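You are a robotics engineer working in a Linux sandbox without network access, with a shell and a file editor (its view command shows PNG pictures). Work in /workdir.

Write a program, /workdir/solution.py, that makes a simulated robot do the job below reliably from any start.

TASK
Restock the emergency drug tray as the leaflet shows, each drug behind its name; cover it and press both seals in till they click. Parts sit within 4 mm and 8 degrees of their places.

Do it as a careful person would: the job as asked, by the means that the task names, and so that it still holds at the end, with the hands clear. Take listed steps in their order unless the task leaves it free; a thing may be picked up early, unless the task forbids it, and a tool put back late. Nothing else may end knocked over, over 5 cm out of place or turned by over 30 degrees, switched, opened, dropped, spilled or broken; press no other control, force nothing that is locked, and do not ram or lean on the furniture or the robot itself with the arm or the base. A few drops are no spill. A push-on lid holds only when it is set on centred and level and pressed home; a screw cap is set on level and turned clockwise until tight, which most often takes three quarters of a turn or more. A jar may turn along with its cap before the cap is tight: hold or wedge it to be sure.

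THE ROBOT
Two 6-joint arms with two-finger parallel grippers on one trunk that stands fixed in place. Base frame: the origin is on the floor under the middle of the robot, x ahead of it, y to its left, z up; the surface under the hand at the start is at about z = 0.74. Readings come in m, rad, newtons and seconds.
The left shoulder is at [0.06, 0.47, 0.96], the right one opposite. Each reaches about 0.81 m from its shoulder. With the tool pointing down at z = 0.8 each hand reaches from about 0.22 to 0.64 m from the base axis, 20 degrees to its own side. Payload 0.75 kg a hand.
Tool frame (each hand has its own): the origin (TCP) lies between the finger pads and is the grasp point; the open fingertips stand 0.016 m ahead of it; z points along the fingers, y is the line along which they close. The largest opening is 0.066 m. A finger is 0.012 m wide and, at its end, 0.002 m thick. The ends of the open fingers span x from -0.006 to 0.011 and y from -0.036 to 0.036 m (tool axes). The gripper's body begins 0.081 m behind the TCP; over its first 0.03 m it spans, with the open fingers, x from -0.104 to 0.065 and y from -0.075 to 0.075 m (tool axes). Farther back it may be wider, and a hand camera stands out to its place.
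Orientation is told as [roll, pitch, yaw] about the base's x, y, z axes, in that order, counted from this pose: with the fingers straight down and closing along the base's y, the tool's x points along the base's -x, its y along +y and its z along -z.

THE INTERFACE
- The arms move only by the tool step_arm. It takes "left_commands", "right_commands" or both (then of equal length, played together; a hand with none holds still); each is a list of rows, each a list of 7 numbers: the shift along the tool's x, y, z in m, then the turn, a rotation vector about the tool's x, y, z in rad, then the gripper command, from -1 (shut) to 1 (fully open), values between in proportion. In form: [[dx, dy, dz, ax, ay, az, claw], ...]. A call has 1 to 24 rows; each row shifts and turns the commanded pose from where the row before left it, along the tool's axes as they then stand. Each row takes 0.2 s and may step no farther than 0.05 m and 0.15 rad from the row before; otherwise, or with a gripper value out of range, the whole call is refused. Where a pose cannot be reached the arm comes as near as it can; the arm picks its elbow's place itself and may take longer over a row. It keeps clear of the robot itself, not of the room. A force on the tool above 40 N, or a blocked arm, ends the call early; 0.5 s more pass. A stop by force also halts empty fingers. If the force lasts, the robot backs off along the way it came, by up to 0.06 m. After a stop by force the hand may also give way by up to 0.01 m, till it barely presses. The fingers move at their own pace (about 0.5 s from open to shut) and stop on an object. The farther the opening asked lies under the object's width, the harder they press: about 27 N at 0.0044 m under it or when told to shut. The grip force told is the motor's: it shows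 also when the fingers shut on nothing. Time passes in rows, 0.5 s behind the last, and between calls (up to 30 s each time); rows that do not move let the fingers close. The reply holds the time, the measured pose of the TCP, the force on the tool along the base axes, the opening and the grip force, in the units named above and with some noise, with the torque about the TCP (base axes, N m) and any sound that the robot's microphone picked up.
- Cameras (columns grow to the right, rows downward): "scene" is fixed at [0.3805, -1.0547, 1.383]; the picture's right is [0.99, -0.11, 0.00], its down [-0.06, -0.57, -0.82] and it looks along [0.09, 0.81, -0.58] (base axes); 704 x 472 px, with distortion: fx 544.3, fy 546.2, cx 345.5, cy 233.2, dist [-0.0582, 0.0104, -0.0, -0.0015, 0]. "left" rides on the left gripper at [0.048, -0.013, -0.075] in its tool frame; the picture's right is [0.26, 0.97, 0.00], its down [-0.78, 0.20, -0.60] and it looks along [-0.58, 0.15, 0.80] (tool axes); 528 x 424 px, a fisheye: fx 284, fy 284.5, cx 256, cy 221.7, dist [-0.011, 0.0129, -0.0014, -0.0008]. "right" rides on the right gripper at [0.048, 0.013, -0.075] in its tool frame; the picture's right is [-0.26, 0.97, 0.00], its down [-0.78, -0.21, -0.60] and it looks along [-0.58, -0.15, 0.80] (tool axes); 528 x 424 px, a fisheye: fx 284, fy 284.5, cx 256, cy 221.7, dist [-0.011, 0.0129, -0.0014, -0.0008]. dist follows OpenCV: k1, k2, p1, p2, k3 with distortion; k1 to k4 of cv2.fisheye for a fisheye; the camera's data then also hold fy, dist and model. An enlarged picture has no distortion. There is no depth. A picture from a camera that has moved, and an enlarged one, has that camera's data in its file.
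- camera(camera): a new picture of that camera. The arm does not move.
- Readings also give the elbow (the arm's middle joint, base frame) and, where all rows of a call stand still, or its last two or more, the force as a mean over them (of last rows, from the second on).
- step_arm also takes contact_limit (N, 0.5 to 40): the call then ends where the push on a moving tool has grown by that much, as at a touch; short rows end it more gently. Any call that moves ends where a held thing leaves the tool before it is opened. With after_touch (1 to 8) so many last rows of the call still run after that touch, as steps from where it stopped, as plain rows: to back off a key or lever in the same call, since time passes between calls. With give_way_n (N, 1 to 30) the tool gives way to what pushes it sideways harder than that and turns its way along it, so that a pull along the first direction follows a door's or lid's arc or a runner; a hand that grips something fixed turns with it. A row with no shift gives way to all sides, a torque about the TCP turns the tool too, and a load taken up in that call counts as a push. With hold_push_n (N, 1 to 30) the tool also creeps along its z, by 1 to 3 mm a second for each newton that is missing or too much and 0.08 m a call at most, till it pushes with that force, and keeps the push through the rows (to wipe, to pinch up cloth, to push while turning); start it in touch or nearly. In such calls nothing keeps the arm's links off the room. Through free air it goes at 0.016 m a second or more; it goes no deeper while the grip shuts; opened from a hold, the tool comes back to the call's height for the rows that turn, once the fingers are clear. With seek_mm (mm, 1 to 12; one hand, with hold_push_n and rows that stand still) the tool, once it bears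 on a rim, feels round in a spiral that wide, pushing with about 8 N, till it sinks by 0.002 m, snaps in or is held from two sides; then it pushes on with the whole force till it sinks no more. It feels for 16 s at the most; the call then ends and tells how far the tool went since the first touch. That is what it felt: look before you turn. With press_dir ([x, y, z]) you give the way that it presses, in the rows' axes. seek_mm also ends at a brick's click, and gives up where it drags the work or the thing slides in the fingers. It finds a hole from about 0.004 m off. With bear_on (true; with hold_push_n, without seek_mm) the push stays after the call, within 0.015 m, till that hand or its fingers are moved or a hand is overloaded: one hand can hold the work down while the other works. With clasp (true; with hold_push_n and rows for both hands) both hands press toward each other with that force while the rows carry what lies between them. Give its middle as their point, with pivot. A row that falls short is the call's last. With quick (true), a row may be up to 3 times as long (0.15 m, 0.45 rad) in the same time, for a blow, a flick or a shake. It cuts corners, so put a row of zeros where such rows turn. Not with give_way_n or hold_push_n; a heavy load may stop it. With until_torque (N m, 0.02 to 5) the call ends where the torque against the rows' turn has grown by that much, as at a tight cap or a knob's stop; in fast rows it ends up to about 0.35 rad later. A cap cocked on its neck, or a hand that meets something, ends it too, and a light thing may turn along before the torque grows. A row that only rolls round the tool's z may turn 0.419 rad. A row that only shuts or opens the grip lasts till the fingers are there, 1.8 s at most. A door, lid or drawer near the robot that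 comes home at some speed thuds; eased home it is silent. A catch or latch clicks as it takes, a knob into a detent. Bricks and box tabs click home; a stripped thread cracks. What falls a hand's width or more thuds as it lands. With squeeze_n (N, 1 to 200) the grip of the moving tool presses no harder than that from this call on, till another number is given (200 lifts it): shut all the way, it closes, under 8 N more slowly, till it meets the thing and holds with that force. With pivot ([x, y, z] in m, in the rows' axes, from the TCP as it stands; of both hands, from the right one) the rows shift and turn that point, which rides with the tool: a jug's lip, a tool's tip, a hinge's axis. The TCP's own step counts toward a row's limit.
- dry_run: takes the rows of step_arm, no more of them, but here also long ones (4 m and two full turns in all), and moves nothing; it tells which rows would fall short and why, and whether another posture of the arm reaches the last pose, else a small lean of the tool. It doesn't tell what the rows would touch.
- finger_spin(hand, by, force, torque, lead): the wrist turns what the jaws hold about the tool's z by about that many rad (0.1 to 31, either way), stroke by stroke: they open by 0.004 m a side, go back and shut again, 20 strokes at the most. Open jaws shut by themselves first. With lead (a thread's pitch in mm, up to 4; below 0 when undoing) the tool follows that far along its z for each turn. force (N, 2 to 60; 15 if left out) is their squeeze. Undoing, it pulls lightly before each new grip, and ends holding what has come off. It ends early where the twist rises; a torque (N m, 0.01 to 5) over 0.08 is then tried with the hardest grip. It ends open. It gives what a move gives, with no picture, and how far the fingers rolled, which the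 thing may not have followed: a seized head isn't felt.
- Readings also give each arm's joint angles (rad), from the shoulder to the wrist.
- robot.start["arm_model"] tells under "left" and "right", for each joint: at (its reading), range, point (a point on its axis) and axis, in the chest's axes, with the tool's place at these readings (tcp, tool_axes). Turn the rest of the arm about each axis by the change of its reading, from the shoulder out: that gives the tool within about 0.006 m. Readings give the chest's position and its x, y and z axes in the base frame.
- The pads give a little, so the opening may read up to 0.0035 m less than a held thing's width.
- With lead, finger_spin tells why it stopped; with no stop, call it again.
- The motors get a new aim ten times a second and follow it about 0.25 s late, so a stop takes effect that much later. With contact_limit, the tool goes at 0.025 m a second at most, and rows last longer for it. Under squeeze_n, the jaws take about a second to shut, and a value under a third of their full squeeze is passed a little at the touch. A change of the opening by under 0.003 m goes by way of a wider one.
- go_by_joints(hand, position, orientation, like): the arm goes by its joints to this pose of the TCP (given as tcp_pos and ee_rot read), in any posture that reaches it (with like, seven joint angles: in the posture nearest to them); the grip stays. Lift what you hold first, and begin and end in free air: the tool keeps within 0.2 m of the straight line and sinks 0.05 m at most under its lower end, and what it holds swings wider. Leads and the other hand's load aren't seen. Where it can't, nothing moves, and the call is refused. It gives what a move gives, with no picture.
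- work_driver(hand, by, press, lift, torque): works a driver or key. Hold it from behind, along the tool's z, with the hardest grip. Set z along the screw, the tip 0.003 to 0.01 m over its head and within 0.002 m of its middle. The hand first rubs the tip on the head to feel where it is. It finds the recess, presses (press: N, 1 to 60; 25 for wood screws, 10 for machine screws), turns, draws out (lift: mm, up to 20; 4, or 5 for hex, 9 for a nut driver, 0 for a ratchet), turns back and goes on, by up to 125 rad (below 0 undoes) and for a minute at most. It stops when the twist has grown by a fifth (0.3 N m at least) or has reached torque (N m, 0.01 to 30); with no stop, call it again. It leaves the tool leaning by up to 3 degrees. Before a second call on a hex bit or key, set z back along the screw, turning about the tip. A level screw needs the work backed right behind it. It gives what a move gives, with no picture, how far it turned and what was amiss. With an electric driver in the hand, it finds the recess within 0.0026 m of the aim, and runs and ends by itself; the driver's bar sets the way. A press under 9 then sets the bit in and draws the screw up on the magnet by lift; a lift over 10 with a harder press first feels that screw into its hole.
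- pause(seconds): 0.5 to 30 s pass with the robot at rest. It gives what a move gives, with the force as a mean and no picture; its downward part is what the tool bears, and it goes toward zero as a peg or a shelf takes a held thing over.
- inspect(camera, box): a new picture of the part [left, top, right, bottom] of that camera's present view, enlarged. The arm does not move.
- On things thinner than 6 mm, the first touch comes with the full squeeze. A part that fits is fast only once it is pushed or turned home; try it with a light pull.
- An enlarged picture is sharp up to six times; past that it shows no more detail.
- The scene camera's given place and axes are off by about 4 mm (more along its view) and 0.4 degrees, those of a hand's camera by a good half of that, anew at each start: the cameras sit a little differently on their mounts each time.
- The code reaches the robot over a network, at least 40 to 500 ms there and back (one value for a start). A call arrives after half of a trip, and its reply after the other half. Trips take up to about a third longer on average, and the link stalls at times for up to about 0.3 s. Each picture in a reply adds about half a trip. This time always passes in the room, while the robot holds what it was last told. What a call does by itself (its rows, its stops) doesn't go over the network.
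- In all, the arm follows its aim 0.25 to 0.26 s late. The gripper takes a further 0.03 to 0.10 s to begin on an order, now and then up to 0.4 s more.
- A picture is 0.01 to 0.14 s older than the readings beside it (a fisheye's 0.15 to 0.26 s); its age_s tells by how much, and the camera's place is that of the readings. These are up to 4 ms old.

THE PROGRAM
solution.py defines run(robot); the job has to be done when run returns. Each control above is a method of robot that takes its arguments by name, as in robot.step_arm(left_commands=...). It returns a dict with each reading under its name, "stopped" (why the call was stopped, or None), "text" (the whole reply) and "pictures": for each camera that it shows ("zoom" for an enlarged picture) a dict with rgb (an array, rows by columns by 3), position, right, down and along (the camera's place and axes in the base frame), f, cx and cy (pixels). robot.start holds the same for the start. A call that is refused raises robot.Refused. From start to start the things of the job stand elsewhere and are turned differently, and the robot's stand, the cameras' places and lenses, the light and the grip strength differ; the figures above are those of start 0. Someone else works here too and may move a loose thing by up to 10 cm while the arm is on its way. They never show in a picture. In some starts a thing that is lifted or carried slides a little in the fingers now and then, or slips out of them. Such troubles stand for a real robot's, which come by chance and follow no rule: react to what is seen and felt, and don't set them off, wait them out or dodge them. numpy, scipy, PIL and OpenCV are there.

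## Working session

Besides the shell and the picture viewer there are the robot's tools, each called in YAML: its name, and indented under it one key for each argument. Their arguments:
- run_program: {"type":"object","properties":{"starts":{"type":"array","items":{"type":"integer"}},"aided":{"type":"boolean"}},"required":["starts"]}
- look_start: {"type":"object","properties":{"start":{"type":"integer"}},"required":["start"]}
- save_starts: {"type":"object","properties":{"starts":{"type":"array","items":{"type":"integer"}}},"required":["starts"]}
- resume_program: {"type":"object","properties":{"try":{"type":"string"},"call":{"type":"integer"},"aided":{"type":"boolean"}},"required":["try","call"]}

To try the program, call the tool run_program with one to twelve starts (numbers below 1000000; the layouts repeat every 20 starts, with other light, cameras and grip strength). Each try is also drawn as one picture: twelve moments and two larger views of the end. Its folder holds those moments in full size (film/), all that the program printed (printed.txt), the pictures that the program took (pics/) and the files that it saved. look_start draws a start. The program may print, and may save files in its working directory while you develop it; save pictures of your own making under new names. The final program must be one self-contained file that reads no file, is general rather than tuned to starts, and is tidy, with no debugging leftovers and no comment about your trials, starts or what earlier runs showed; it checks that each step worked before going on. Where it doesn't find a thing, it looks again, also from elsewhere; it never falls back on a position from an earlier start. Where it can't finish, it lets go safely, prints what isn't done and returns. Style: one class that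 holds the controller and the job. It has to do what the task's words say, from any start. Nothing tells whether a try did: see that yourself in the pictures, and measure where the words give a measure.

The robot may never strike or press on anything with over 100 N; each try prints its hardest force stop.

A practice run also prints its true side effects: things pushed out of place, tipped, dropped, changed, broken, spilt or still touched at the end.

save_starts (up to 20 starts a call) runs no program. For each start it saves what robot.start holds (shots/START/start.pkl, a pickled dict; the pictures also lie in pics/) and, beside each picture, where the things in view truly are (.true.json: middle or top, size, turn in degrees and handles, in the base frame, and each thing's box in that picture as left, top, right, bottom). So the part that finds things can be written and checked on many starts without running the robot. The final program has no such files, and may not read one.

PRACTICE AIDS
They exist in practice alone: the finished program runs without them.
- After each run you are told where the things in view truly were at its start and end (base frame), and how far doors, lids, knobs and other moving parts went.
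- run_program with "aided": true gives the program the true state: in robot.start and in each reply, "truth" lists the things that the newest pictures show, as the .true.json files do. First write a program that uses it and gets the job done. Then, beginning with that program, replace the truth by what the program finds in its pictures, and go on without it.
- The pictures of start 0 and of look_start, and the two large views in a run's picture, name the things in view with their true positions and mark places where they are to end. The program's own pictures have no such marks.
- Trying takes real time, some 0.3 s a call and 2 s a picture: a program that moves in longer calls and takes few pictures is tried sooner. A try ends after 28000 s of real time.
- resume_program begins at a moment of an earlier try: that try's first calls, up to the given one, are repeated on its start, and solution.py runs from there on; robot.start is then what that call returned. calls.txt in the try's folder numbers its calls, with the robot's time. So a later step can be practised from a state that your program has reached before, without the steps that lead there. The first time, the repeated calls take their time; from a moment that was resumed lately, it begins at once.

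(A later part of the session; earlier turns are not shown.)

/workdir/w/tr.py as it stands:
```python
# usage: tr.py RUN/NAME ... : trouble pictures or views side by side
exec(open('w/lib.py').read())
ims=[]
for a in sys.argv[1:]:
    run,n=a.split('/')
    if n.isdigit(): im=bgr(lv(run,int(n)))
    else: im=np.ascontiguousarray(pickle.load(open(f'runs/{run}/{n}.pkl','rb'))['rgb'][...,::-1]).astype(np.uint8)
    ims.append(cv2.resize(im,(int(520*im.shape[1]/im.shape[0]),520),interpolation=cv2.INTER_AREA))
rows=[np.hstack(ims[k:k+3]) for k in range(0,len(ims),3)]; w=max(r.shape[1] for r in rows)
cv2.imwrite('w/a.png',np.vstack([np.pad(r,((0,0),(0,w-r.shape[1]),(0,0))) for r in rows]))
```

run_program:
  starts: [0,1,2,3,4,5,6,28,29,30]
  aided: true

```text
start 0: the program ran to its end; ended at 326 s after 199 calls; force stops 0; side effects: none; picture: runs/023_start0/film.png
truly, at the start (base frame, m): emergency drug tray middle [0.503, -0.254, 0.757], turned -98.0 degrees; adrenaline vial middle [0.383, -0.026, 0.772], turned -115.0 degrees; adrenaline vial middle [0.328, 0.028, 0.772], turned -78.0 degrees; adrenaline vial middle [0.438, 0.082, 0.772], turned -91.0 degrees; atropine vial middle [0.383, 0.136, 0.772], turned -104.0 degrees; atropine vial middle [0.438, -0.026, 0.772], turned -67.0 degrees; atropine vial middle [0.328, 0.136, 0.772], turned -80.0 degrees; naloxone vial middle [0.383, 0.082, 0.772], turned -93.0 degrees; naloxone vial middle [0.438, 0.028, 0.772], turned -106.0 degrees; amiodarone vial middle [0.328, -0.026, 0.772], turned -69.0 degrees; amiodarone vial middle [0.438, 0.136, 0.772], turned -82.0 degrees; lidocaine vial middle [0.328, 0.082, 0.772], turned -95.0 degrees; lidocaine vial middle [0.383, 0.028, 0.772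], turned -108.0 degrees; glucose vial middle [0.503, 0.127, 0.782], turned -98.0 degrees; calcium carton middle [0.573, 0.125, 0.779], turned -85.0 degrees; glucose vial middle [0.503, 0.052, 0.782], turned -78.0 degrees
truly, at the end (base frame, m): emergency drug tray middle [0.503, -0.254, 0.757], turned -98.0 degrees; adrenaline vial middle [0.381, -0.027, 0.772], turned -115.0 degrees; adrenaline vial middle [0.326, 0.027, 0.772], turned -78.0 degrees; adrenaline vial middle [0.436, 0.081, 0.772], turned -91.0 degrees; atropine vial middle [0.382, 0.135, 0.772], turned -104.0 degrees; atropine vial middle [0.436, -0.027, 0.772], turned -67.0 degrees; atropine vial middle [0.327, 0.135, 0.772], turned -80.0 degrees; naloxone vial middle [0.381, 0.081, 0.772], turned -93.0 degrees; naloxone vial middle [0.436, 0.027, 0.772], turned -106.0 degrees; amiodarone vial middle [0.326, -0.027, 0.772], turned -69.0 degrees; amiodarone vial middle [0.437, 0.135, 0.772], turned -82.0 degrees; lidocaine vial middle [0.326, 0.081, 0.772], turned -95.0 degrees; lidocaine vial middle [0.381, 0.027, 0.772], turned -108.0 degrees; glucose vial middle [0.564, -0.228, 0.79], turned -109.0 degrees; calcium carton middle [0.554, -0.295, 0.787], turned -98.0 degrees; glucose vial middle [0.574, -0.164, 0.79], turned -95.0 degrees
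Trouble: the calcium slipped out of the fingers
stopped with 4 stocked

start 1: the program ran to its end; ended at 463 s after 261 calls; force stops 0; side effects: none; picture: runs/023_start1/film.png
truly, at the start (base frame, m): emergency drug tray middle [0.475, -0.274, 0.757], turned -87.0 degrees; adrenaline vial middle [0.383, -0.026, 0.772], turned -115.0 degrees; adrenaline vial middle [0.328, 0.028, 0.772], turned -78.0 degrees; adrenaline vial middle [0.438, 0.082, 0.772], turned -91.0 degrees; atropine vial middle [0.383, 0.136, 0.772], turned -104.0 degrees; atropine vial middle [0.438, -0.026, 0.772], turned -67.0 degrees; atropine vial middle [0.328, 0.136, 0.772], turned -80.0 degrees; naloxone vial middle [0.383, 0.082, 0.772], turned -93.0 degrees; naloxone vial middle [0.438, 0.028, 0.772], turned -106.0 degrees; amiodarone vial middle [0.328, -0.026, 0.772], turned -69.0 degrees; amiodarone vial middle [0.438, 0.136, 0.772], turned -82.0 degrees; lidocaine vial middle [0.328, 0.082, 0.772], turned -95.0 degrees; lidocaine vial middle [0.383, 0.028, 0.772], turned -108.0 degrees; glucose vial middle [0.503, 0.127, 0.782], turned -98.0 degrees; calcium carton middle [0.573, 0.125, 0.779], turned -85.0 degrees; glucose vial middle [0.503, 0.052, 0.782], turned -78.0 degrees
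truly, at the end (base frame, m): emergency drug tray middle [0.475, -0.274, 0.757], turned -87.0 degrees; adrenaline vial middle [0.383, -0.026, 0.772], turned -115.0 degrees; adrenaline vial middle [0.328, 0.028, 0.772], turned -78.0 degrees; adrenaline vial middle [0.438, 0.082, 0.772], turned -91.0 degrees; atropine vial middle [0.383, 0.136, 0.772], turned -104.0 degrees; atropine vial middle [0.438, -0.026, 0.772], turned -67.0 degrees; atropine vial middle [0.328, 0.136, 0.772], turned -80.0 degrees; naloxone vial middle [0.383, 0.082, 0.772], turned -93.0 degrees; naloxone vial middle [0.438, 0.028, 0.772], turned -106.0 degrees; amiodarone vial middle [0.328, -0.026, 0.772], turned -69.0 degrees; amiodarone vial middle [0.438, 0.136, 0.772], turned -82.0 degrees; lidocaine vial middle [0.328, 0.082, 0.772], turned -95.0 degrees; lidocaine vial middle [0.383, 0.028, 0.772], turned -108.0 degrees; glucose vial middle [0.53, -0.237, 0.79], turned -94.0 degrees; calcium carton middle [0.533, -0.304, 0.787], turned -87.0 degrees; glucose vial middle [0.527, -0.172, 0.79], turned -74.0 degrees
Trouble: the calcium slipped out of the fingers
Trouble: the fingers did not close on the calcium
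stopped with 4 stocked

start 2: the program ran to its end; ended at 450 s after 196 calls; force stops 0; side effects: none; picture: runs/023_start2/film.png
truly, at the start (base frame, m): emergency drug tray middle [0.499, -0.261, 0.757], turned -90.0 degrees; adrenaline vial middle [0.383, -0.026, 0.772], turned -115.0 degrees; adrenaline vial middle [0.328, 0.028, 0.772], turned -78.0 degrees; adrenaline vial middle [0.438, 0.082, 0.772], turned -91.0 degrees; atropine vial middle [0.383, 0.136, 0.772], turned -104.0 degrees; atropine vial middle [0.438, -0.026, 0.772], turned -67.0 degrees; atropine vial middle [0.328, 0.136, 0.772], turned -80.0 degrees; naloxone vial middle [0.383, 0.082, 0.772], turned -93.0 degrees; naloxone vial middle [0.438, 0.028, 0.772], turned -106.0 degrees; amiodarone vial middle [0.328, -0.026, 0.772], turned -69.0 degrees; amiodarone vial middle [0.438, 0.136, 0.772], turned -82.0 degrees; lidocaine vial middle [0.328, 0.082, 0.772], turned -95.0 degrees; lidocaine vial middle [0.383, 0.028, 0.772], turned -108.0 degrees; glucose vial middle [0.503, 0.127, 0.782], turned -98.0 degrees; calcium carton middle [0.573, 0.125, 0.779], turned -85.0 degrees; glucose vial middle [0.503, 0.052, 0.782], turned -78.0 degrees
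truly, at the end (base frame, m): emergency drug tray middle [0.499, -0.261, 0.757], turned -90.0 degrees; adrenaline vial middle [0.383, -0.026, 0.772], turned -115.0 degrees; adrenaline vial middle [0.328, 0.028, 0.772], turned -78.0 degrees; adrenaline vial middle [0.438, 0.082, 0.772], turned -91.0 degrees; atropine vial middle [0.383, 0.136, 0.772], turned -104.0 degrees; atropine vial middle [0.438, -0.026, 0.772], turned -67.0 degrees; atropine vial middle [0.328, 0.136, 0.772], turned -80.0 degrees; naloxone vial middle [0.383, 0.082, 0.772], turned -93.0 degrees; naloxone vial middle [0.438, 0.028, 0.772], turned -106.0 degrees; amiodarone vial middle [0.328, -0.026, 0.772], turned -69.0 degrees; amiodarone vial middle [0.438, 0.136, 0.772], turned -82.0 degrees; lidocaine vial middle [0.328, 0.082, 0.772], turned -95.0 degrees; lidocaine vial middle [0.383, 0.028, 0.772], turned -108.0 degrees; glucose vial middle [0.528, 0.086, 0.77], turned -171.0 degrees; calcium carton middle [0.304, -0.092, 0.773], turned -110.0 degrees; glucose vial middle [0.556, -0.163, 0.79], turned -78.0 degrees
Trouble: the glucose slipped out of the fingers
Trouble: the glucose is no longer where it was
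Trouble: no hand can take the glucose to its place
Trouble: no hand can take the glucose to its place
Not done: glucose into its pocket, calcium into its pocket, magnesium into its pocket, naloxone into its pocket, naloxone into its pocket, amiodarone into its pocket, amiodarone into its pocket, lidocaine into its pocket, lidocaine into its pocket, adrenaline into its pocket, adrenaline into its pocket, adrenaline into its pocket, atropine into its pocket, atropine into its pocket, atropine into its pocket, the cover onto the tray, a seal into its lug, a seal into its lug

start 3: the program ran to its end; ended at 335 s after 188 calls; force stops 0; side effects: none; picture: runs/023_start3/film.png
truly, at the start (base frame, m): emergency drug tray middle [0.459, -0.256, 0.757], turned -94.0 degrees; adrenaline vial middle [0.383, -0.026, 0.772], turned -115.0 degrees; adrenaline vial middle [0.328, 0.028, 0.772], turned -78.0 degrees; adrenaline vial middle [0.438, 0.082, 0.772], turned -91.0 degrees; atropine vial middle [0.383, 0.136, 0.772], turned -104.0 degrees; atropine vial middle [0.438, -0.026, 0.772], turned -67.0 degrees; atropine vial middle [0.328, 0.136, 0.772], turned -80.0 degrees; naloxone vial middle [0.383, 0.082, 0.772], turned -93.0 degrees; naloxone vial middle [0.438, 0.028, 0.772], turned -106.0 degrees; amiodarone vial middle [0.328, -0.026, 0.772], turned -69.0 degrees; amiodarone vial middle [0.438, 0.136, 0.772], turned -82.0 degrees; lidocaine vial middle [0.328, 0.082, 0.772], turned -95.0 degrees; lidocaine vial middle [0.383, 0.028, 0.772], turned -108.0 degrees; glucose vial middle [0.503, 0.127, 0.782], turned -98.0 degrees; calcium carton middle [0.573, 0.125, 0.779], turned -85.0 degrees; glucose vial middle [0.503, 0.052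, 0.782], turned -78.0 degrees
truly, at the end (base frame, m): emergency drug tray middle [0.459, -0.256, 0.757], turned -94.0 degrees; adrenaline vial middle [0.383, -0.026, 0.772], turned -115.0 degrees; adrenaline vial middle [0.328, 0.028, 0.772], turned -78.0 degrees; adrenaline vial middle [0.438, 0.082, 0.772], turned -91.0 degrees; atropine vial middle [0.383, 0.136, 0.772], turned -104.0 degrees; atropine vial middle [0.438, -0.026, 0.772], turned -67.0 degrees; atropine vial middle [0.328, 0.136, 0.772], turned -80.0 degrees; naloxone vial middle [0.383, 0.082, 0.772], turned -93.0 degrees; naloxone vial middle [0.438, 0.028, 0.772], turned -106.0 degrees; amiodarone vial middle [0.328, -0.026, 0.772], turned -69.0 degrees; amiodarone vial middle [0.438, 0.136, 0.772], turned -82.0 degrees; lidocaine vial middle [0.328, 0.082, 0.772], turned -95.0 degrees; lidocaine vial middle [0.383, 0.028, 0.772], turned -108.0 degrees; glucose vial middle [0.517, -0.225, 0.79], turned -101.0 degrees; calcium carton middle [0.514, -0.293, 0.787], turned -94.0 degrees; glucose vial middle [0.521, -0.161, 0.79], turned -81.0 degrees
Trouble: the calcium slipped out of the fingers
stopped with 4 stocked

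start 4: the program ran to its end; ended at 690 s after 302 calls; force stops 0; side effects: none; picture: runs/023_start4/film.png
truly, at the start (base frame, m): emergency drug tray middle [0.479, -0.244, 0.757], turned -88.0 degrees; adrenaline vial middle [0.383, -0.026, 0.772], turned -115.0 degrees; adrenaline vial middle [0.328, 0.028, 0.772], turned -78.0 degrees; adrenaline vial middle [0.438, 0.082, 0.772], turned -91.0 degrees; atropine vial middle [0.383, 0.136, 0.772], turned -104.0 degrees; atropine vial middle [0.438, -0.026, 0.772], turned -67.0 degrees; atropine vial middle [0.328, 0.136, 0.772], turned -80.0 degrees; naloxone vial middle [0.383, 0.082, 0.772], turned -93.0 degrees; naloxone vial middle [0.438, 0.028, 0.772], turned -106.0 degrees; amiodarone vial middle [0.328, -0.026, 0.772], turned -69.0 degrees; amiodarone vial middle [0.438, 0.136, 0.772], turned -82.0 degrees; lidocaine vial middle [0.328, 0.082, 0.772], turned -95.0 degrees; lidocaine vial middle [0.383, 0.028, 0.772], turned -108.0 degrees; glucose vial middle [0.503, 0.127, 0.782], turned -98.0 degrees; calcium carton middle [0.573, 0.125, 0.779], turned -85.0 degrees; glucose vial middle [0.503, 0.052, 0.782], turned -78.0 degrees
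truly, at the end (base frame, m): emergency drug tray middle [0.479, -0.244, 0.757], turned -88.0 degrees; adrenaline vial middle [0.382, -0.026, 0.772], turned -115.0 degrees; adrenaline vial middle [0.327, 0.028, 0.772], turned -78.0 degrees; adrenaline vial middle [0.437, 0.082, 0.772], turned -91.0 degrees; atropine vial middle [0.382, 0.136, 0.772], turned -104.0 degrees; atropine vial middle [0.437, -0.026, 0.772], turned -67.0 degrees; atropine vial middle [0.327, 0.136, 0.772], turned -80.0 degrees; naloxone vial middle [0.382, 0.082, 0.772], turned -93.0 degrees; naloxone vial middle [0.437, 0.028, 0.772], turned -106.0 degrees; amiodarone vial middle [0.327, -0.026, 0.772], turned -69.0 degrees; amiodarone vial middle [0.437, 0.136, 0.772], turned -82.0 degrees; lidocaine vial middle [0.327, 0.082, 0.772], turned -95.0 degrees; lidocaine vial middle [0.382, 0.028, 0.772], turned -108.0 degrees; glucose vial middle [0.532, -0.143, 0.79], turned -102.0 degrees; calcium carton middle [0.537, -0.275, 0.787], turned -88.0 degrees; glucose vial middle [0.534, -0.207, 0.79], turned -148.0 degrees
Trouble: the glucose slipped out of the fingers
Trouble: the glucose is no longer where it was
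Trouble: no hand can take the magnesium to its place
Trouble: the magnesium is no longer where it was
Trouble: the magnesium is no longer where it was
Trouble: no hand can take the magnesium to its place
Not done: magnesium into its pocket, naloxone into its pocket, naloxone into its pocket, amiodarone into its pocket, amiodarone into its pocket, lidocaine into its pocket, lidocaine into its pocket, adrenaline into its pocket, adrenaline into its pocket, adrenaline into its pocket, atropine into its pocket, atropine into its pocket, atropine into its pocket, the cover onto the tray, a seal into its lug, a seal into its lug

start 5: the program ran to its end; ended at 831 s after 422 calls; force stops 0; side effects: none; picture: runs/023_start5/film.png
truly, at the start (base frame, m): emergency drug tray middle [0.447, -0.264, 0.757], turned -76.0 degrees; adrenaline vial middle [0.383, -0.026, 0.772], turned -115.0 degrees; adrenaline vial middle [0.328, 0.028, 0.772], turned -78.0 degrees; adrenaline vial middle [0.438, 0.082, 0.772], turned -91.0 degrees; atropine vial middle [0.383, 0.136, 0.772], turned -104.0 degrees; atropine vial middle [0.438, -0.026, 0.772], turned -67.0 degrees; atropine vial middle [0.328, 0.136, 0.772], turned -80.0 degrees; naloxone vial middle [0.383, 0.082, 0.772], turned -93.0 degrees; naloxone vial middle [0.438, 0.028, 0.772], turned -106.0 degrees; amiodarone vial middle [0.328, -0.026, 0.772], turned -69.0 degrees; amiodarone vial middle [0.438, 0.136, 0.772], turned -82.0 degrees; lidocaine vial middle [0.328, 0.082, 0.772], turned -95.0 degrees; lidocaine vial middle [0.383, 0.028, 0.772], turned -108.0 degrees; glucose vial middle [0.503, 0.127, 0.782], turned -98.0 degrees; calcium carton middle [0.573, 0.125, 0.779],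 turned -85.0 degrees; glucose vial middle [0.503, 0.052, 0.782], turned -78.0 degrees
truly, at the end (base frame, m): emergency drug tray middle [0.447, -0.264, 0.757], turned -76.0 degrees; adrenaline vial middle [0.382, -0.026, 0.772], turned -115.0 degrees; adrenaline vial middle [0.327, 0.028, 0.772], turned -78.0 degrees; adrenaline vial middle [0.438, 0.081, 0.772], turned -91.0 degrees; atropine vial middle [0.383, 0.136, 0.772], turned -104.0 degrees; atropine vial middle [0.437, -0.026, 0.772], turned -67.0 degrees; atropine vial middle [0.328, 0.136, 0.772], turned -80.0 degrees; naloxone vial middle [0.383, 0.082, 0.772], turned -93.0 degrees; naloxone vial middle [0.437, 0.028, 0.772], turned -106.0 degrees; amiodarone vial middle [0.327, -0.026, 0.772], turned -69.0 degrees; amiodarone vial middle [0.438, 0.136, 0.772], turned -82.0 degrees; lidocaine vial middle [0.328, 0.082, 0.772], turned -95.0 degrees; lidocaine vial middle [0.382, 0.028, 0.772], turned -108.0 degrees; glucose vial middle [0.479, -0.155, 0.79], turned -81.0 degrees; calcium carton middle [0.51, -0.284, 0.787], turned -76.0 degrees; glucose vial middle [0.494, -0.217, 0.79], turned -42.0 degrees
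Trouble: the glucose slipped out of the fingers
Trouble: the glucose slipped out of the fingers
Trouble: the glucose cannot be made out between the fingers
Trouble: the glucose is no longer where it was
Trouble: no hand can take the magnesium to its place
Trouble: the magnesium is no longer where it was
Trouble: the magnesium is no longer where it was
Trouble: the magnesium is no longer where it was
Not done: magnesium into its pocket, naloxone into its pocket, naloxone into its pocket, amiodarone into its pocket, amiodarone into its pocket, lidocaine into its pocket, lidocaine into its pocket, adrenaline into its pocket, adrenaline into its pocket, adrenaline into its pocket, atropine into its pocket, atropine into its pocket, atropine into its pocket, the cover onto the tray, a seal into its lug, a seal into its lug

start 6: the program ran to its end; ended at 486 s after 242 calls; force stops 0; side effects: none; picture: runs/023_start6/film.png
truly, at the start (base frame, m): emergency drug tray middle [0.46, -0.252, 0.757], turned -90.0 degrees; adrenaline vial middle [0.383, -0.026, 0.772], turned -115.0 degrees; adrenaline vial middle [0.328, 0.028, 0.772], turned -78.0 degrees; adrenaline vial middle [0.438, 0.082, 0.772], turned -91.0 degrees; atropine vial middle [0.383, 0.136, 0.772], turned -104.0 degrees; atropine vial middle [0.438, -0.026, 0.772], turned -67.0 degrees; atropine vial middle [0.328, 0.136, 0.772], turned -80.0 degrees; naloxone vial middle [0.383, 0.082, 0.772], turned -93.0 degrees; naloxone vial middle [0.438, 0.028, 0.772], turned -106.0 degrees; amiodarone vial middle [0.328, -0.026, 0.772], turned -69.0 degrees; amiodarone vial middle [0.438, 0.136, 0.772], turned -82.0 degrees; lidocaine vial middle [0.328, 0.082, 0.772], turned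 -95.0 degrees; lidocaine vial middle [0.383, 0.028, 0.772], turned -108.0 degrees; glucose vial middle [0.503, 0.127, 0.782], turned -98.0 degrees; calcium carton middle [0.573, 0.125, 0.779], turned -85.0 degrees; glucose vial middle [0.503, 0.052, 0.782], turned -78.0 degrees
truly, at the end (base frame, m): emergency drug tray middle [0.46, -0.252, 0.757], turned -90.0 degrees; adrenaline vial middle [0.383, -0.026, 0.772], turned -115.0 degrees; adrenaline vial middle [0.328, 0.028, 0.772], turned -78.0 degrees; adrenaline vial middle [0.438, 0.082, 0.772], turned -91.0 degrees; atropine vial middle [0.383, 0.136, 0.772], turned -104.0 degrees; atropine vial middle [0.438, -0.026, 0.772], turned -67.0 degrees; atropine vial middle [0.328, 0.136, 0.772], turned -80.0 degrees; naloxone vial middle [0.383, 0.082, 0.772], turned -93.0 degrees; naloxone vial middle [0.438, 0.028, 0.772], turned -106.0 degrees; amiodarone vial middle [0.328, -0.026, 0.772], turned -69.0 degrees; amiodarone vial middle [0.438, 0.136, 0.772], turned -82.0 degrees; lidocaine vial middle [0.328, 0.082, 0.772], turned -95.0 degrees; lidocaine vial middle [0.383, 0.028, 0.772], turned -108.0 degrees; glucose vial middle [0.517, -0.217, 0.79], turned -98.0 degrees; calcium carton middle [0.253, -0.08, 0.753], turned -101.0 degrees; glucose vial middle [0.517, -0.153, 0.79], turned -78.0 degrees
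Trouble: the calcium slipped out of the fingers
Trouble: something is in the right hand's way
Trouble: something is in the right hand's way
Trouble: something is in the right hand's way
Not done: calcium into its pocket, magnesium into its pocket, naloxone into its pocket, naloxone into its pocket, amiodarone into its pocket, amiodarone into its pocket, lidocaine into its pocket, lidocaine into its pocket, adrenaline into its pocket, adrenaline into its pocket, adrenaline into its pocket, atropine into its pocket, atropine into its pocket, atropine into its pocket, the cover onto the tray, a seal into its lug, a seal into its lug

start 28: the program ran to its end; ended at 437 s after 228 calls; force stops 0; side effects: none; picture: runs/023_start28/film.png
truly, at the start (base frame, m): emergency drug tray middle [0.451, -0.27, 0.757], turned -92.0 degrees; adrenaline vial middle [0.383, -0.026, 0.772], turned -115.0 degrees; adrenaline vial middle [0.328, 0.028, 0.772], turned -78.0 degrees; adrenaline vial middle [0.438, 0.082, 0.772], turned -91.0 degrees; atropine vial middle [0.383, 0.136, 0.772], turned -104.0 degrees; atropine vial middle [0.438, -0.026, 0.772], turned -67.0 degrees; atropine vial middle [0.328, 0.136, 0.772], turned -80.0 degrees; naloxone vial middle [0.383, 0.082, 0.772], turned -93.0 degrees; naloxone vial middle [0.438, 0.028, 0.772], turned -106.0 degrees; amiodarone vial middle [0.328, -0.026, 0.772], turned -69.0 degrees; amiodarone vial middle [0.438, 0.136, 0.772], turned -82.0 degrees; lidocaine vial middle [0.328, 0.082, 0.772], turned -95.0 degrees; lidocaine vial middle [0.383, 0.028, 0.772], turned -108.0 degrees; glucose vial middle [0.503, 0.127, 0.782], turned -98.0 degrees; calcium carton middle [0.573, 0.125,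 0.779], turned -85.0 degrees; glucose vial middle [0.503, 0.052, 0.782], turned -78.0 degrees
truly, at the end (base frame, m): emergency drug tray middle [0.451, -0.27, 0.757], turned -92.0 degrees; adrenaline vial middle [0.383, -0.026, 0.772], turned -115.0 degrees; adrenaline vial middle [0.328, 0.028, 0.772], turned -78.0 degrees; adrenaline vial middle [0.438, 0.082, 0.772], turned -91.0 degrees; atropine vial middle [0.383, 0.136, 0.772], turned -104.0 degrees; atropine vial middle [0.438, -0.026, 0.772], turned -67.0 degrees; atropine vial middle [0.328, 0.136, 0.772], turned -80.0 degrees; naloxone vial middle [0.383, 0.082, 0.772], turned -93.0 degrees; naloxone vial middle [0.438, 0.028, 0.772], turned -106.0 degrees; amiodarone vial middle [0.328, -0.026, 0.772], turned -69.0 degrees; amiodarone vial middle [0.438, 0.136, 0.772], turned -82.0 degrees; lidocaine vial middle [0.328, 0.082, 0.772], turned -95.0 degrees; lidocaine vial middle [0.383, 0.028, 0.772], turned -108.0 degrees; glucose vial middle [0.509, -0.238, 0.79], turned -102.0 degrees; calcium carton middle [0.337, -0.119, 0.765], turned 139.0 degrees; glucose vial middle [0.513, -0.174, 0.79], turned -70.0 degrees
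Trouble: the calcium slipped out of the fingers
Trouble: the calcium is no longer where it was
Trouble: the calcium is no longer where it was
Trouble: the fingers did not close on the calcium
Not done: calcium into its pocket, magnesium into its pocket, naloxone into its pocket, naloxone into its pocket, amiodarone into its pocket, amiodarone into its pocket, lidocaine into its pocket, lidocaine into its pocket, adrenaline into its pocket, adrenaline into its pocket, adrenaline into its pocket, atropine into its pocket, atropine into its pocket, atropine into its pocket, the cover onto the tray, a seal into its lug, a seal into its lug

start 29: the program ran to its end; ended at 377 s after 211 calls; force stops 0; side effects: none; picture: runs/023_start29/film.png
truly, at the start (base frame, m): emergency drug tray middle [0.453, -0.245, 0.757], turned -92.0 degrees; adrenaline vial middle [0.383, -0.026, 0.772], turned -115.0 degrees; adrenaline vial middle [0.328, 0.028, 0.772], turned -78.0 degrees; adrenaline vial middle [0.438, 0.082, 0.772], turned -91.0 degrees; atropine vial middle [0.383, 0.136, 0.772], turned -104.0 degrees; atropine vial middle [0.438, -0.026, 0.772], turned -67.0 degrees; atropine vial middle [0.328, 0.136, 0.772], turned -80.0 degrees; naloxone vial middle [0.383, 0.082, 0.772], turned -93.0 degrees; naloxone vial middle [0.438, 0.028, 0.772], turned -106.0 degrees; amiodarone vial middle [0.328, -0.026, 0.772], turned -69.0 degrees; amiodarone vial middle [0.438, 0.136, 0.772], turned -82.0 degrees; lidocaine vial middle [0.328, 0.082, 0.772], turned -95.0 degrees; lidocaine vial middle [0.383, 0.028, 0.772], turned -108.0 degrees; glucose vial middle [0.503, 0.127, 0.782], turned -98.0 degrees; calcium carton middle [0.573,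 0.125, 0.779], turned -85.0 degrees; glucose vial middle [0.503, 0.052, 0.782], turned -78.0 degrees
truly, at the end (base frame, m): emergency drug tray middle [0.453, -0.245, 0.757], turned -92.0 degrees; adrenaline vial middle [0.383, -0.026, 0.772], turned -115.0 degrees; adrenaline vial middle [0.328, 0.028, 0.772], turned -78.0 degrees; adrenaline vial middle [0.438, 0.082, 0.772], turned -91.0 degrees; atropine vial middle [0.383, 0.136, 0.772], turned -104.0 degrees; atropine vial middle [0.438, -0.026, 0.772], turned -67.0 degrees; atropine vial middle [0.328, 0.136, 0.772], turned -80.0 degrees; naloxone vial middle [0.383, 0.082, 0.772], turned -93.0 degrees; naloxone vial middle [0.438, 0.028, 0.772], turned -106.0 degrees; amiodarone vial middle [0.328, -0.026, 0.772], turned -69.0 degrees; amiodarone vial middle [0.438, 0.136, 0.772], turned -82.0 degrees; lidocaine vial middle [0.328, 0.082, 0.772], turned -95.0 degrees; lidocaine vial middle [0.383, 0.028, 0.772], turned -108.0 degrees; glucose vial middle [0.511, -0.213, 0.79], turned -145.0 degrees; calcium carton middle [0.507, -0.28, 0.787], turned -92.0 degrees; glucose vial middle [0.513, -0.148, 0.79], turned -80.0 degrees
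Trouble: the glucose slipped out of the fingers
stopped with 4 stocked

start 30: the program ran to its end; ended at 391 s after 188 calls; force stops 0; side effects: none; picture: runs/023_start30/film.png
truly, at the start (base frame, m): emergency drug tray middle [0.487, -0.281, 0.757], turned -88.0 degrees; adrenaline vial middle [0.383, -0.026, 0.772], turned -115.0 degrees; adrenaline vial middle [0.328, 0.028, 0.772], turned -78.0 degrees; adrenaline vial middle [0.438, 0.082, 0.772], turned -91.0 degrees; atropine vial middle [0.383, 0.136, 0.772], turned -104.0 degrees; atropine vial middle [0.438, -0.026, 0.772], turned -67.0 degrees; atropine vial middle [0.328, 0.136, 0.772], turned -80.0 degrees; naloxone vial middle [0.383, 0.082, 0.772], turned -93.0 degrees; naloxone vial middle [0.438, 0.028, 0.772], turned -106.0 degrees; amiodarone vial middle [0.328, -0.026, 0.772], turned -69.0 degrees; amiodarone vial middle [0.438, 0.136, 0.772], turned -82.0 degrees; lidocaine vial middle [0.328, 0.082, 0.772], turned -95.0 degrees; lidocaine vial middle [0.383, 0.028, 0.772], turned -108.0 degrees; glucose vial middle [0.503, 0.127, 0.782], turned -98.0 degrees; calcium carton middle [0.573, 0.125, 0.779], turned -85.0 degrees; glucose vial middle [0.503, 0.052, 0.782], turned -78.0 degrees
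truly, at the end (base frame, m): emergency drug tray middle [0.487, -0.281, 0.757], turned -88.0 degrees; adrenaline vial middle [0.383, -0.026, 0.772], turned -115.0 degrees; adrenaline vial middle [0.328, 0.028, 0.772], turned -78.0 degrees; adrenaline vial middle [0.438, 0.082, 0.772], turned -91.0 degrees; atropine vial middle [0.383, 0.136, 0.772], turned -104.0 degrees; atropine vial middle [0.438, -0.026, 0.772], turned -67.0 degrees; atropine vial middle [0.328, 0.136, 0.772], turned -80.0 degrees; naloxone vial middle [0.383, 0.082, 0.772], turned -93.0 degrees; naloxone vial middle [0.438, 0.028, 0.772], turned -106.0 degrees; amiodarone vial middle [0.328, -0.026, 0.772], turned -69.0 degrees; amiodarone vial middle [0.438, 0.136, 0.772], turned -82.0 degrees; lidocaine vial middle [0.328, 0.082, 0.772], turned -95.0 degrees; lidocaine vial middle [0.383, 0.028, 0.772], turned -108.0 degrees; glucose vial middle [0.301, -0.157, 0.761], turned -176.0 degrees; calcium carton middle [0.573, 0.125, 0.779], turned -85.0 degrees; glucose vial middle [0.541, -0.182, 0.79], turned -76.0 degrees
Trouble: the glucose slipped out of the fingers
Trouble: the glucose is no longer where it was
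Trouble: the glucose is no longer where it was
Trouble: the glucose is no longer where it was
Not done: glucose into its pocket, calcium into its pocket, magnesium into its pocket, naloxone into its pocket, naloxone into its pocket, amiodarone into its pocket, amiodarone into its pocket, lidocaine into its pocket, lidocaine into its pocket, adrenaline into its pocket, adrenaline into its pocket, adrenaline into its pocket, atropine into its pocket, atropine into its pocket, atropine into its pocket, the cover onto the tray, a seal into its lug, a seal into its lug
```

```bash
cd /workdir; cat > w/as.sh <<'EOF'
r=$1; shift; for s in $*; do echo == $s; grep -E "TROUBLE|NOTE|ASTRAY|DROP|MISSING|Error" runs/${r}_start$s/out.txt | sed 's/| succeeds work/|/; s/fill_tray stock//' | cut -c1-170; done
EOF
sh w/as.sh 023 0 1 2 3 4 5 6 28 29 30
```

```text
== 0
[ 99 t169 v23] DROP calcium left 27.3 5.3 350 0.0
[103 t173 v23] TROUBLE the calcium slipped out of the fingers |  fetch move_on grip play
== 1
[106 t190 v23] DROP calcium right 39.6 8.7 242 0.25
[110 t194 v23] TROUBLE the calcium slipped out of the fingers |  fetch grip play
[140 t243 v36] ASTRAY calcium [ 351.8 -102.5  752.7] lean 90 head -23 worth 158
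[146 t262 v38]   ASTRAY look True 129 1.0 [-0.4 -1.3  0.6] [-2.3  0.1 -0.8]
[152 t271 v38] TROUBLE the fingers did not close on the calcium |  fetch move_on pick seize
[182 t321 v51] ASTRAY calcium [ 281.7 -105.4  752.7] lean 91 head -23 worth 81
[188 t339 v53]   ASTRAY look True 129 1.0 [ 0.2 -1.5  0.6] [-2.7  0.2 -2. ]
[194 t349 v53] seize ASTRAY right calcium [251.8 -92.6 751.6] tilt -0.39 head -0.39 gap 37.3 moved [-0.7 -0.  -0.1]
[202 t362 v54]   ASTRAY set down [370.9 -89.2 740. ] lean 0 tilt 1.16 head 0.18
== 2
[ 53 t110 v16] DROP glucose left 47.9 6.6 308 0.35
[ 57 t115 v16] TROUBLE the glucose slipped out of the fingers |  fetch move_on grip play
[ 87 t174 v29] ASTRAY glucose [536.4 102.4 761. ] lean 102 head -52 worth 157
[127 t282 v35]   ASTRAY look False 15 0.08 [0. 0. 0.] [0. 0. 0.]
[127 t282 v35] TROUBLE the glucose is no longer where it was |  fetch move_on pick
[158 t341 v48] ASTRAY glucose [537.1  97.8 761. ] lean 99 head -55 worth 129
[161 t358 v49] TROUBLE no hand can take the glucose to its place |  fetch
[191 t422 v62] ASTRAY glucose [534.9 101.1 761.9] lean 102 head -52 worth 128
[194 t439 v63] TROUBLE no hand can take the glucose to its place |  fetch
== 3
[ 94 t175 v21] DROP calcium left 46.5 6.3 28 0.32
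[ 98 t180 v21] TROUBLE the calcium slipped out of the fingers |  fetch move_on grip play
== 4
[ 33 t74 v12] DROP glucose right 56.1 8.7 134 0.18
[ 37 t80 v12] TROUBLE the glucose slipped out of the fingers |  fetch grip play
[ 66 t138 v25] ASTRAY magnesium [623.4  49.6 753.7] lean 96 head 3 worth 130
[ 66 t138 v25] ASTRAY glucose [539.8  27.9 771.1] lean 103 head -34 worth 148
[110 t258 v32]   ASTRAY look True 136 0.69 [-0.8 -0.  -0.2] [-1.2  3.2 -0.2]
[116 t270 v32] seize ASTRAY left glucose [510.4  48.  780.3] tilt 0.39 head -0.58 gap 40.7 moved [ 0.2  0.3 -0.4]
[124 t286 v33]   ASTRAY set down [307.6 -51.4 761. ] lean 90 tilt 0.63 head -1.66
[127 t296 v34]   ASTRAY look False 108 0.46 [0. 0. 0.] [0. 0. 0.]
[127 t296 v34] TROUBLE the glucose is no longer where it was |  fetch move_on pick
[156 t356 v47] ASTRAY magnesium [620.2  48.6 754.8] lean 97 head 3 worth 75
[156 t356 v47] ASTRAY glucose [305.5 -84.8 761. ] lean 88 head -94 worth 177
[162 t389 v49]   ASTRAY look True 135 0.58 [ 1.1 -0.1 -0.4] [ 0.1 -1.8 -0. ]
[168 t401 v49] seize ASTRAY right glucose [308.2 -47.9 758.3] tilt -0.65 head -1.65 gap 40.8 moved [-0.2  0.2 -0.2]
[176 t418 v50]   ASTRAY set down [ 304.5 -170.2  740. ] lean 0 tilt 0.92 head -1.55
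[234 t536 v58] TROUBLE no hand can take the magnesium to its place |  fetch
[250 t570 v65] TROUBLE the magnesium is no longer where it was |  fetch move_on pick
[267 t605 v72] TROUBLE the magnesium is no longer where it was |  fetch move_on pick
[297 t665 v85] ASTRAY magnesium [623.   49.6 753.8] lean 96 head 3 worth 127
[300 t681 v86] TROUBLE no hand can take the magnesium to its place |  fetch
== 5
[ 31 t59 v12] NOTE stopped in row 6 (right hand): the held thing left the tool; the commanded pose is now the measured one ['stopped in row 6 (right hand): the held thing
[ 31 t59 v12] TROUBLE the glucose slipped out of the fingers |  insert travel rise go play
[ 60 t105 v25] ASTRAY magnesium [623.9  42.6 756.8] lean 96 head -5 worth 44
[ 60 t105 v25] ASTRAY glucose [537.3  61.8 772.9] lean 109 head 21 worth 84
[ 86 t171 v29] DROP glucose right 31.2 8.4 163 0.1
[ 90 t175 v29] TROUBLE the glucose slipped out of the fingers |  fetch grip play
[120 t223 v42] ASTRAY magnesium [624.   42.6 756.8] lean 96 head -5 worth 55
[120 t223 v42] ASTRAY glucose [541.9  60.7 769.1] lean 109 head 19 worth 93
[146 t296 v47]   ASTRAY look True 141 0.69 [-1.6  1.1 -2. ] [-1.8  1.7 -0.4]
[150 t302 v47] seize ASTRAY left glucose [507.3  50.1 783.2] tilt 0.26 head 0.42 gap 41.0 moved [ 0.6  0.4 -2.3]
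[158 t318 v48]   ASTRAY set down [312.7 -56.  761. ] lean 90 tilt 0.56 head -1.8
[161 t326 v49]   ASTRAY look True 212 0.91 [ 1.  -1.6 -1.6] [ 0.5 -1.6 -0. ]
[167 t336 v49] seize ASTRAY right glucose [311.4 -54.2 760. ] tilt 0.59 head 1.36 gap 40.2 moved [-0.3 -0.3 -0.3]
[172 t346 v50] TROUBLE the glucose cannot be made out between the fingers |  fetch move_on set_down match_load
[180 t362 v51]   ASTRAY set down [314.3 -50.3 760. ] lean 88 tilt 0.58 head 1.35
[208 t410 v64] ASTRAY magnesium [624.3  43.7 756.6] lean 96 head -5 worth 89
[208 t410 v64] ASTRAY glucose [305.5 -89.1 761. ] lean 87 head -102 worth 178
[214 t441 v66]   ASTRAY look True 205 0.9 [-0.8  0.7 -1.9] [ 0.3  1.1 -0. ]
[220 t451 v66] seize ASTRAY right glucose [314.2 -51.6 760. ] tilt 0.69 head 1.36 gap 40.7 moved [0.7 0.6 0.3]
[228 t466 v67]   ASTRAY set down [368.  -70.8 740. ] lean 0 tilt -0.73 head -2.78
[230 t473 v68] TROUBLE the glucose is no longer where it was |  fetch pick
[259 t520 v81] ASTRAY magnesium [623.5  43.6 757.4] lean 96 head -5 worth 84
[316 t619 v90] TROUBLE no hand can take the magnesium to its place |  fetch
[345 t667 v103] ASTRAY magnesium [621.2  45.  759.3] lean 84 head 175 worth 49
[350 t688 v105]   ASTRAY look False 50 0.33 [0. 0. 0.] [0. 0. 0.]
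[350 t688 v105] TROUBLE the magnesium is no longer where it was |  fetch move_on pick
[380 t737 v118] ASTRAY magnesium [622.   45.3 758.8] lean 85 head 173 worth 33
[385 t754 v120]   ASTRAY look False 67 0.44 [0. 0. 0.] [0. 0. 0.]
[385 t754 v120] TROUBLE the magnesium is no longer where it was |  fetch move_on pick
[415 t802 v133] ASTRAY magnesium [619.6  42.5 760.2] lean 84 head 174 worth 42
[420 t825 v135]   ASTRAY look False 47 0.28 [0. 0. 0.] [0. 0. 0.]
[420 t825 v135] TROUBLE the magnesium is no longer where it was |  fetch move_on pick
== 6
[112 t215 v23] DROP calcium right 44.7 10.4 53 0.19
[116 t220 v23] TROUBLE the calcium slipped out of the fingers |  fetch grip play
[145 t274 v36] ASTRAY calcium [255.9 -80.8 752.7] lean 91 head 169 worth 99
[152 t298 v38]   ASTRAY look True 142 0.94 [ 1.4 -0.9 -0.8] [-1.7  0.2  0.8]
[153 t300 v38] NOTE None ["right hand out of reach, approached as far as the arm can: row 4 (row 4: the arm would meet the robot's body; short by 0.014 m and 0.0 rad)"]
[154 t301 v38] NOTE None ["right hand out of reach, approached as far as the arm can: row 1 (row 1: the arm would meet the robot's body; short by 0.027 m and 0.035 rad)"]
[155 t302 v38] NOTE None ["right hand out of reach, approached as far as the arm can: row 1 (row 1: the arm would meet the robot's body; short by 0.031 m and 0.035 rad)"]
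[155 t302 v38] TROUBLE something is in the right hand's way |  fetch move_on pick reach_down home_in
[187 t362 v51] ASTRAY calcium [256.3 -81.6 752.7] lean 90 head 169 worth 105
[194 t385 v53]   ASTRAY look True 150 0.99 [ 0.4 -0.3 -0.4] [-0.5  0.5 -0.8]
[195 t387 v53] NOTE None ["right hand out of reach, approached as far as the arm can: row 4 (row 4: the arm would meet the robot's body; short by 0.016 m and 0.0 rad)"]
[196 t388 v53] NOTE None ["right hand out of reach, approached as far as the arm can: row 1 (row 1: the arm would meet the robot's body; short by 0.029 m and 0.017 rad)"]
[197 t389 v53] NOTE None ["right hand out of reach, approached as far as the arm can: row 1 (row 1: the arm would meet the robot's body; short by 0.032 m and 0.017 rad)"]
[197 t389 v53] TROUBLE something is in the right hand's way |  fetch move_on pick reach_down home_in
[229 t451 v66] ASTRAY calcium [256.2 -80.8 752.7] lean 90 head 169 worth 105
[236 t474 v68]   ASTRAY look True 150 0.99 [ 1.1 -0.8 -0.4] [-1.5  0.4  0.6]
[237 t476 v68] NOTE None ["right hand out of reach, approached as far as the arm can: row 4 (row 4: the arm would meet the robot's body; short by 0.016 m and 0.0 rad)"]
[238 t477 v68] NOTE None ["right hand out of reach, approached as far as the arm can: row 1 (row 1: the arm would meet the robot's body; short by 0.024 m and 0.017 rad)"]
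[239 t478 v68] NOTE None ["right hand out of reach, approached as far as the arm can: row 1 (row 1: the arm would meet the robot's body; short by 0.029 m and 0.017 rad)"]
[239 t478 v68] TROUBLE something is in the right hand's way |  fetch move_on pick reach_down home_in
== 28
[ 93 t173 v21] DROP calcium left 51.4 7.4 197 0.33
[ 97 t178 v21] TROUBLE the calcium slipped out of the fingers |  fetch move_on grip play
[130 t239 v35] TROUBLE the calcium is no longer where it was |  fetch move_on pick
[160 t293 v48] ASTRAY calcium [571.9 186.7 762. ] lean 94 head 105 worth 155
[165 t312 v50]   ASTRAY look True 99 0.93 [ 1.  -1.5 -4.2] [ 0.5  3.3 -1.6]
[171 t322 v50] seize ASTRAY left calcium [582.9 151.1 763.7] tilt 0.85 head -1.31 gap 24.8 moved [ 0.5 -0.1  0.2]
[175 t333 v50] NOTE None ["left hand out of reach, approached as far as the arm can: row 6 (row 6: the arm would meet the robot's body; short by 0.02 m and 0.0 rad)"]
[177 t334 v51] NOTE None ["left hand out of reach, approached as far as the arm can: row 3 (row 3: the arm would meet the robot's body; short by 0.005 m and 0.0 rad)"]
[179 t337 v51]   ASTRAY set down [302.2 -91.6 740. ] lean 0 tilt -0.86 head 2.43
[180 t339 v51] NOTE None ['left hand out of reach, approached as far as the arm can: row 6 (row 6: joint 6 at its end (1 is at the shoulder); short by 0.01 m and 0.07 rad
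[182 t342 v52] TROUBLE the calcium is no longer where it was |  fetch pick
[212 t398 v65] ASTRAY calcium [ 336.8 -122.8  764.2] lean 102 head 138 worth 44
[218 t420 v67]   ASTRAY look True 86 1.0 [0.7 0.5 0.1] [-0.4 -2.9 -0.3]
[223 t428 v67] NOTE None ["right hand out of reach, approached as far as the arm can: row 1 (row 1: the arm would meet the robot's body; short by 0.006 m and 0.0 rad)"]
[225 t431 v67] TROUBLE the fingers did not close on the calcium |  fetch move_on pick seize
== 29
[ 54 t100 v16] DROP glucose left 40.2 8.9 256 0.02
[ 58 t106 v16] TROUBLE the glucose slipped out of the fingers |  fetch move_on grip play
[ 89 t159 v29] ASTRAY glucose [352.  326.4 761. ] lean 95 head 47 worth 32
[ 94 t176 v31]   ASTRAY look True 132 0.56 [4.9 0.5 3.2] [ 0.7 -8.   0. ]
[ 99 t186 v31] seize ASTRAY left glucose [328.8 301.8 759.1] tilt -0.57 head 0.82 gap 40.8 moved [-0.2 -0.2 -0.4]
[107 t201 v32]   ASTRAY set down [307.3 -93.6 740. ] lean 0 tilt 1.04 head -0.53
== 30
[ 58 t116 v16] DROP glucose left 55.9 10.9 330 0.06
[ 62 t121 v16] TROUBLE the glucose slipped out of the fingers |  fetch move_on grip play
[ 92 t179 v29] ASTRAY glucose [485.4 179.4 761. ] lean 107 head 111 worth 171
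[ 97 t198 v31]   ASTRAY look False 99 0.54 [0. 0. 0.] [0. 0. 0.]
[ 97 t198 v31] TROUBLE the glucose is no longer where it was |  fetch move_on pick
[127 t257 v44] ASTRAY glucose [485.7 179.5 761. ] lean 108 head 110 worth 171
[132 t277 v46]   ASTRAY look False 96 0.53 [0. 0. 0.] [0. 0. 0.]
[132 t277 v46] TROUBLE the glucose is no longer where it was |  fetch move_on pick
[162 t334 v59] ASTRAY glucose [485.4 179.5 761. ] lean 107 head 111 worth 191
[167 t352 v61]   ASTRAY look True 102 0.56 [-3.3  1.5  0.7] [ 0.9 -1.1  0.2]
[172 t361 v61] seize ASTRAY left glucose [495.8 147.8 774.9] tilt 0.91 head -1.23 gap 40.5 moved [ 0.5 -1.  -0. ]
[178 t373 v61] NOTE None ["left hand out of reach, approached as far as the arm can: row 6 (row 6: the arm would meet the robot's body; short by 0.018 m and 0.0 rad)"]
[180 t375 v62] NOTE None ["left hand out of reach, approached as far as the arm can: row 2 (row 2: the arm would meet the robot's body; short by 0.005 m and 0.0 rad)"]
[182 t377 v62]   ASTRAY set down [303.3 -98.8 740. ] lean 0 tilt -0.96 head 2.42
[184 t382 v62] NOTE None ["left hand out of reach, approached as far as the arm can: row 6 (row 6: the arm can't take that pose from this posture; short by 0.013 m and 0.
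[186 t385 v63] TROUBLE the glucose is no longer where it was |  fetch pick
```

```bash
cd /workdir; python3 w/tr.py 023_start5/tr31 023_start5/105 023_start4/65 023_start5/68 023_start2/35 023_start30/31; grep -E "survey" runs/023_start4/out.txt | grep -o "magn[^]]*]"; sed -n '/t520/,$p' runs/023_start5/out.txt | head -3 | cut -c1-600
```

```text
magn[570, 50, 746]
magn[591, 48, 757]
magn[587, 47, 759]
magn[574, 79, 748]
magn[574, 79, 748]
magn[590, 48, 757]
[259 t520 v81] survey nalo[381, 83, 745] nalo[436, 28, 744] amio[438, 138, 744] amio[325, -26, 747] lido[326, 83, 745] lido[381, 28, 745] adre[325, 29, 745] adre[437, 82, 745] adre[380, -26, 746] atro[382, 137, 745] atro[327, 138, 745] atro[437, -26, 743] seal[570, -24, 767] seal[501, -24, 767] calc[574, 125, 745] gluc[355, -80, 741] magn[591, 47, 761]
[259 t520 v81] ASTRAY magnesium [623.5  43.6 757.4] lean 96 head -5 worth 84
[264 t539 v82]   home [0.5 3.9 3.3] [-0.8  1.   0.7]
```

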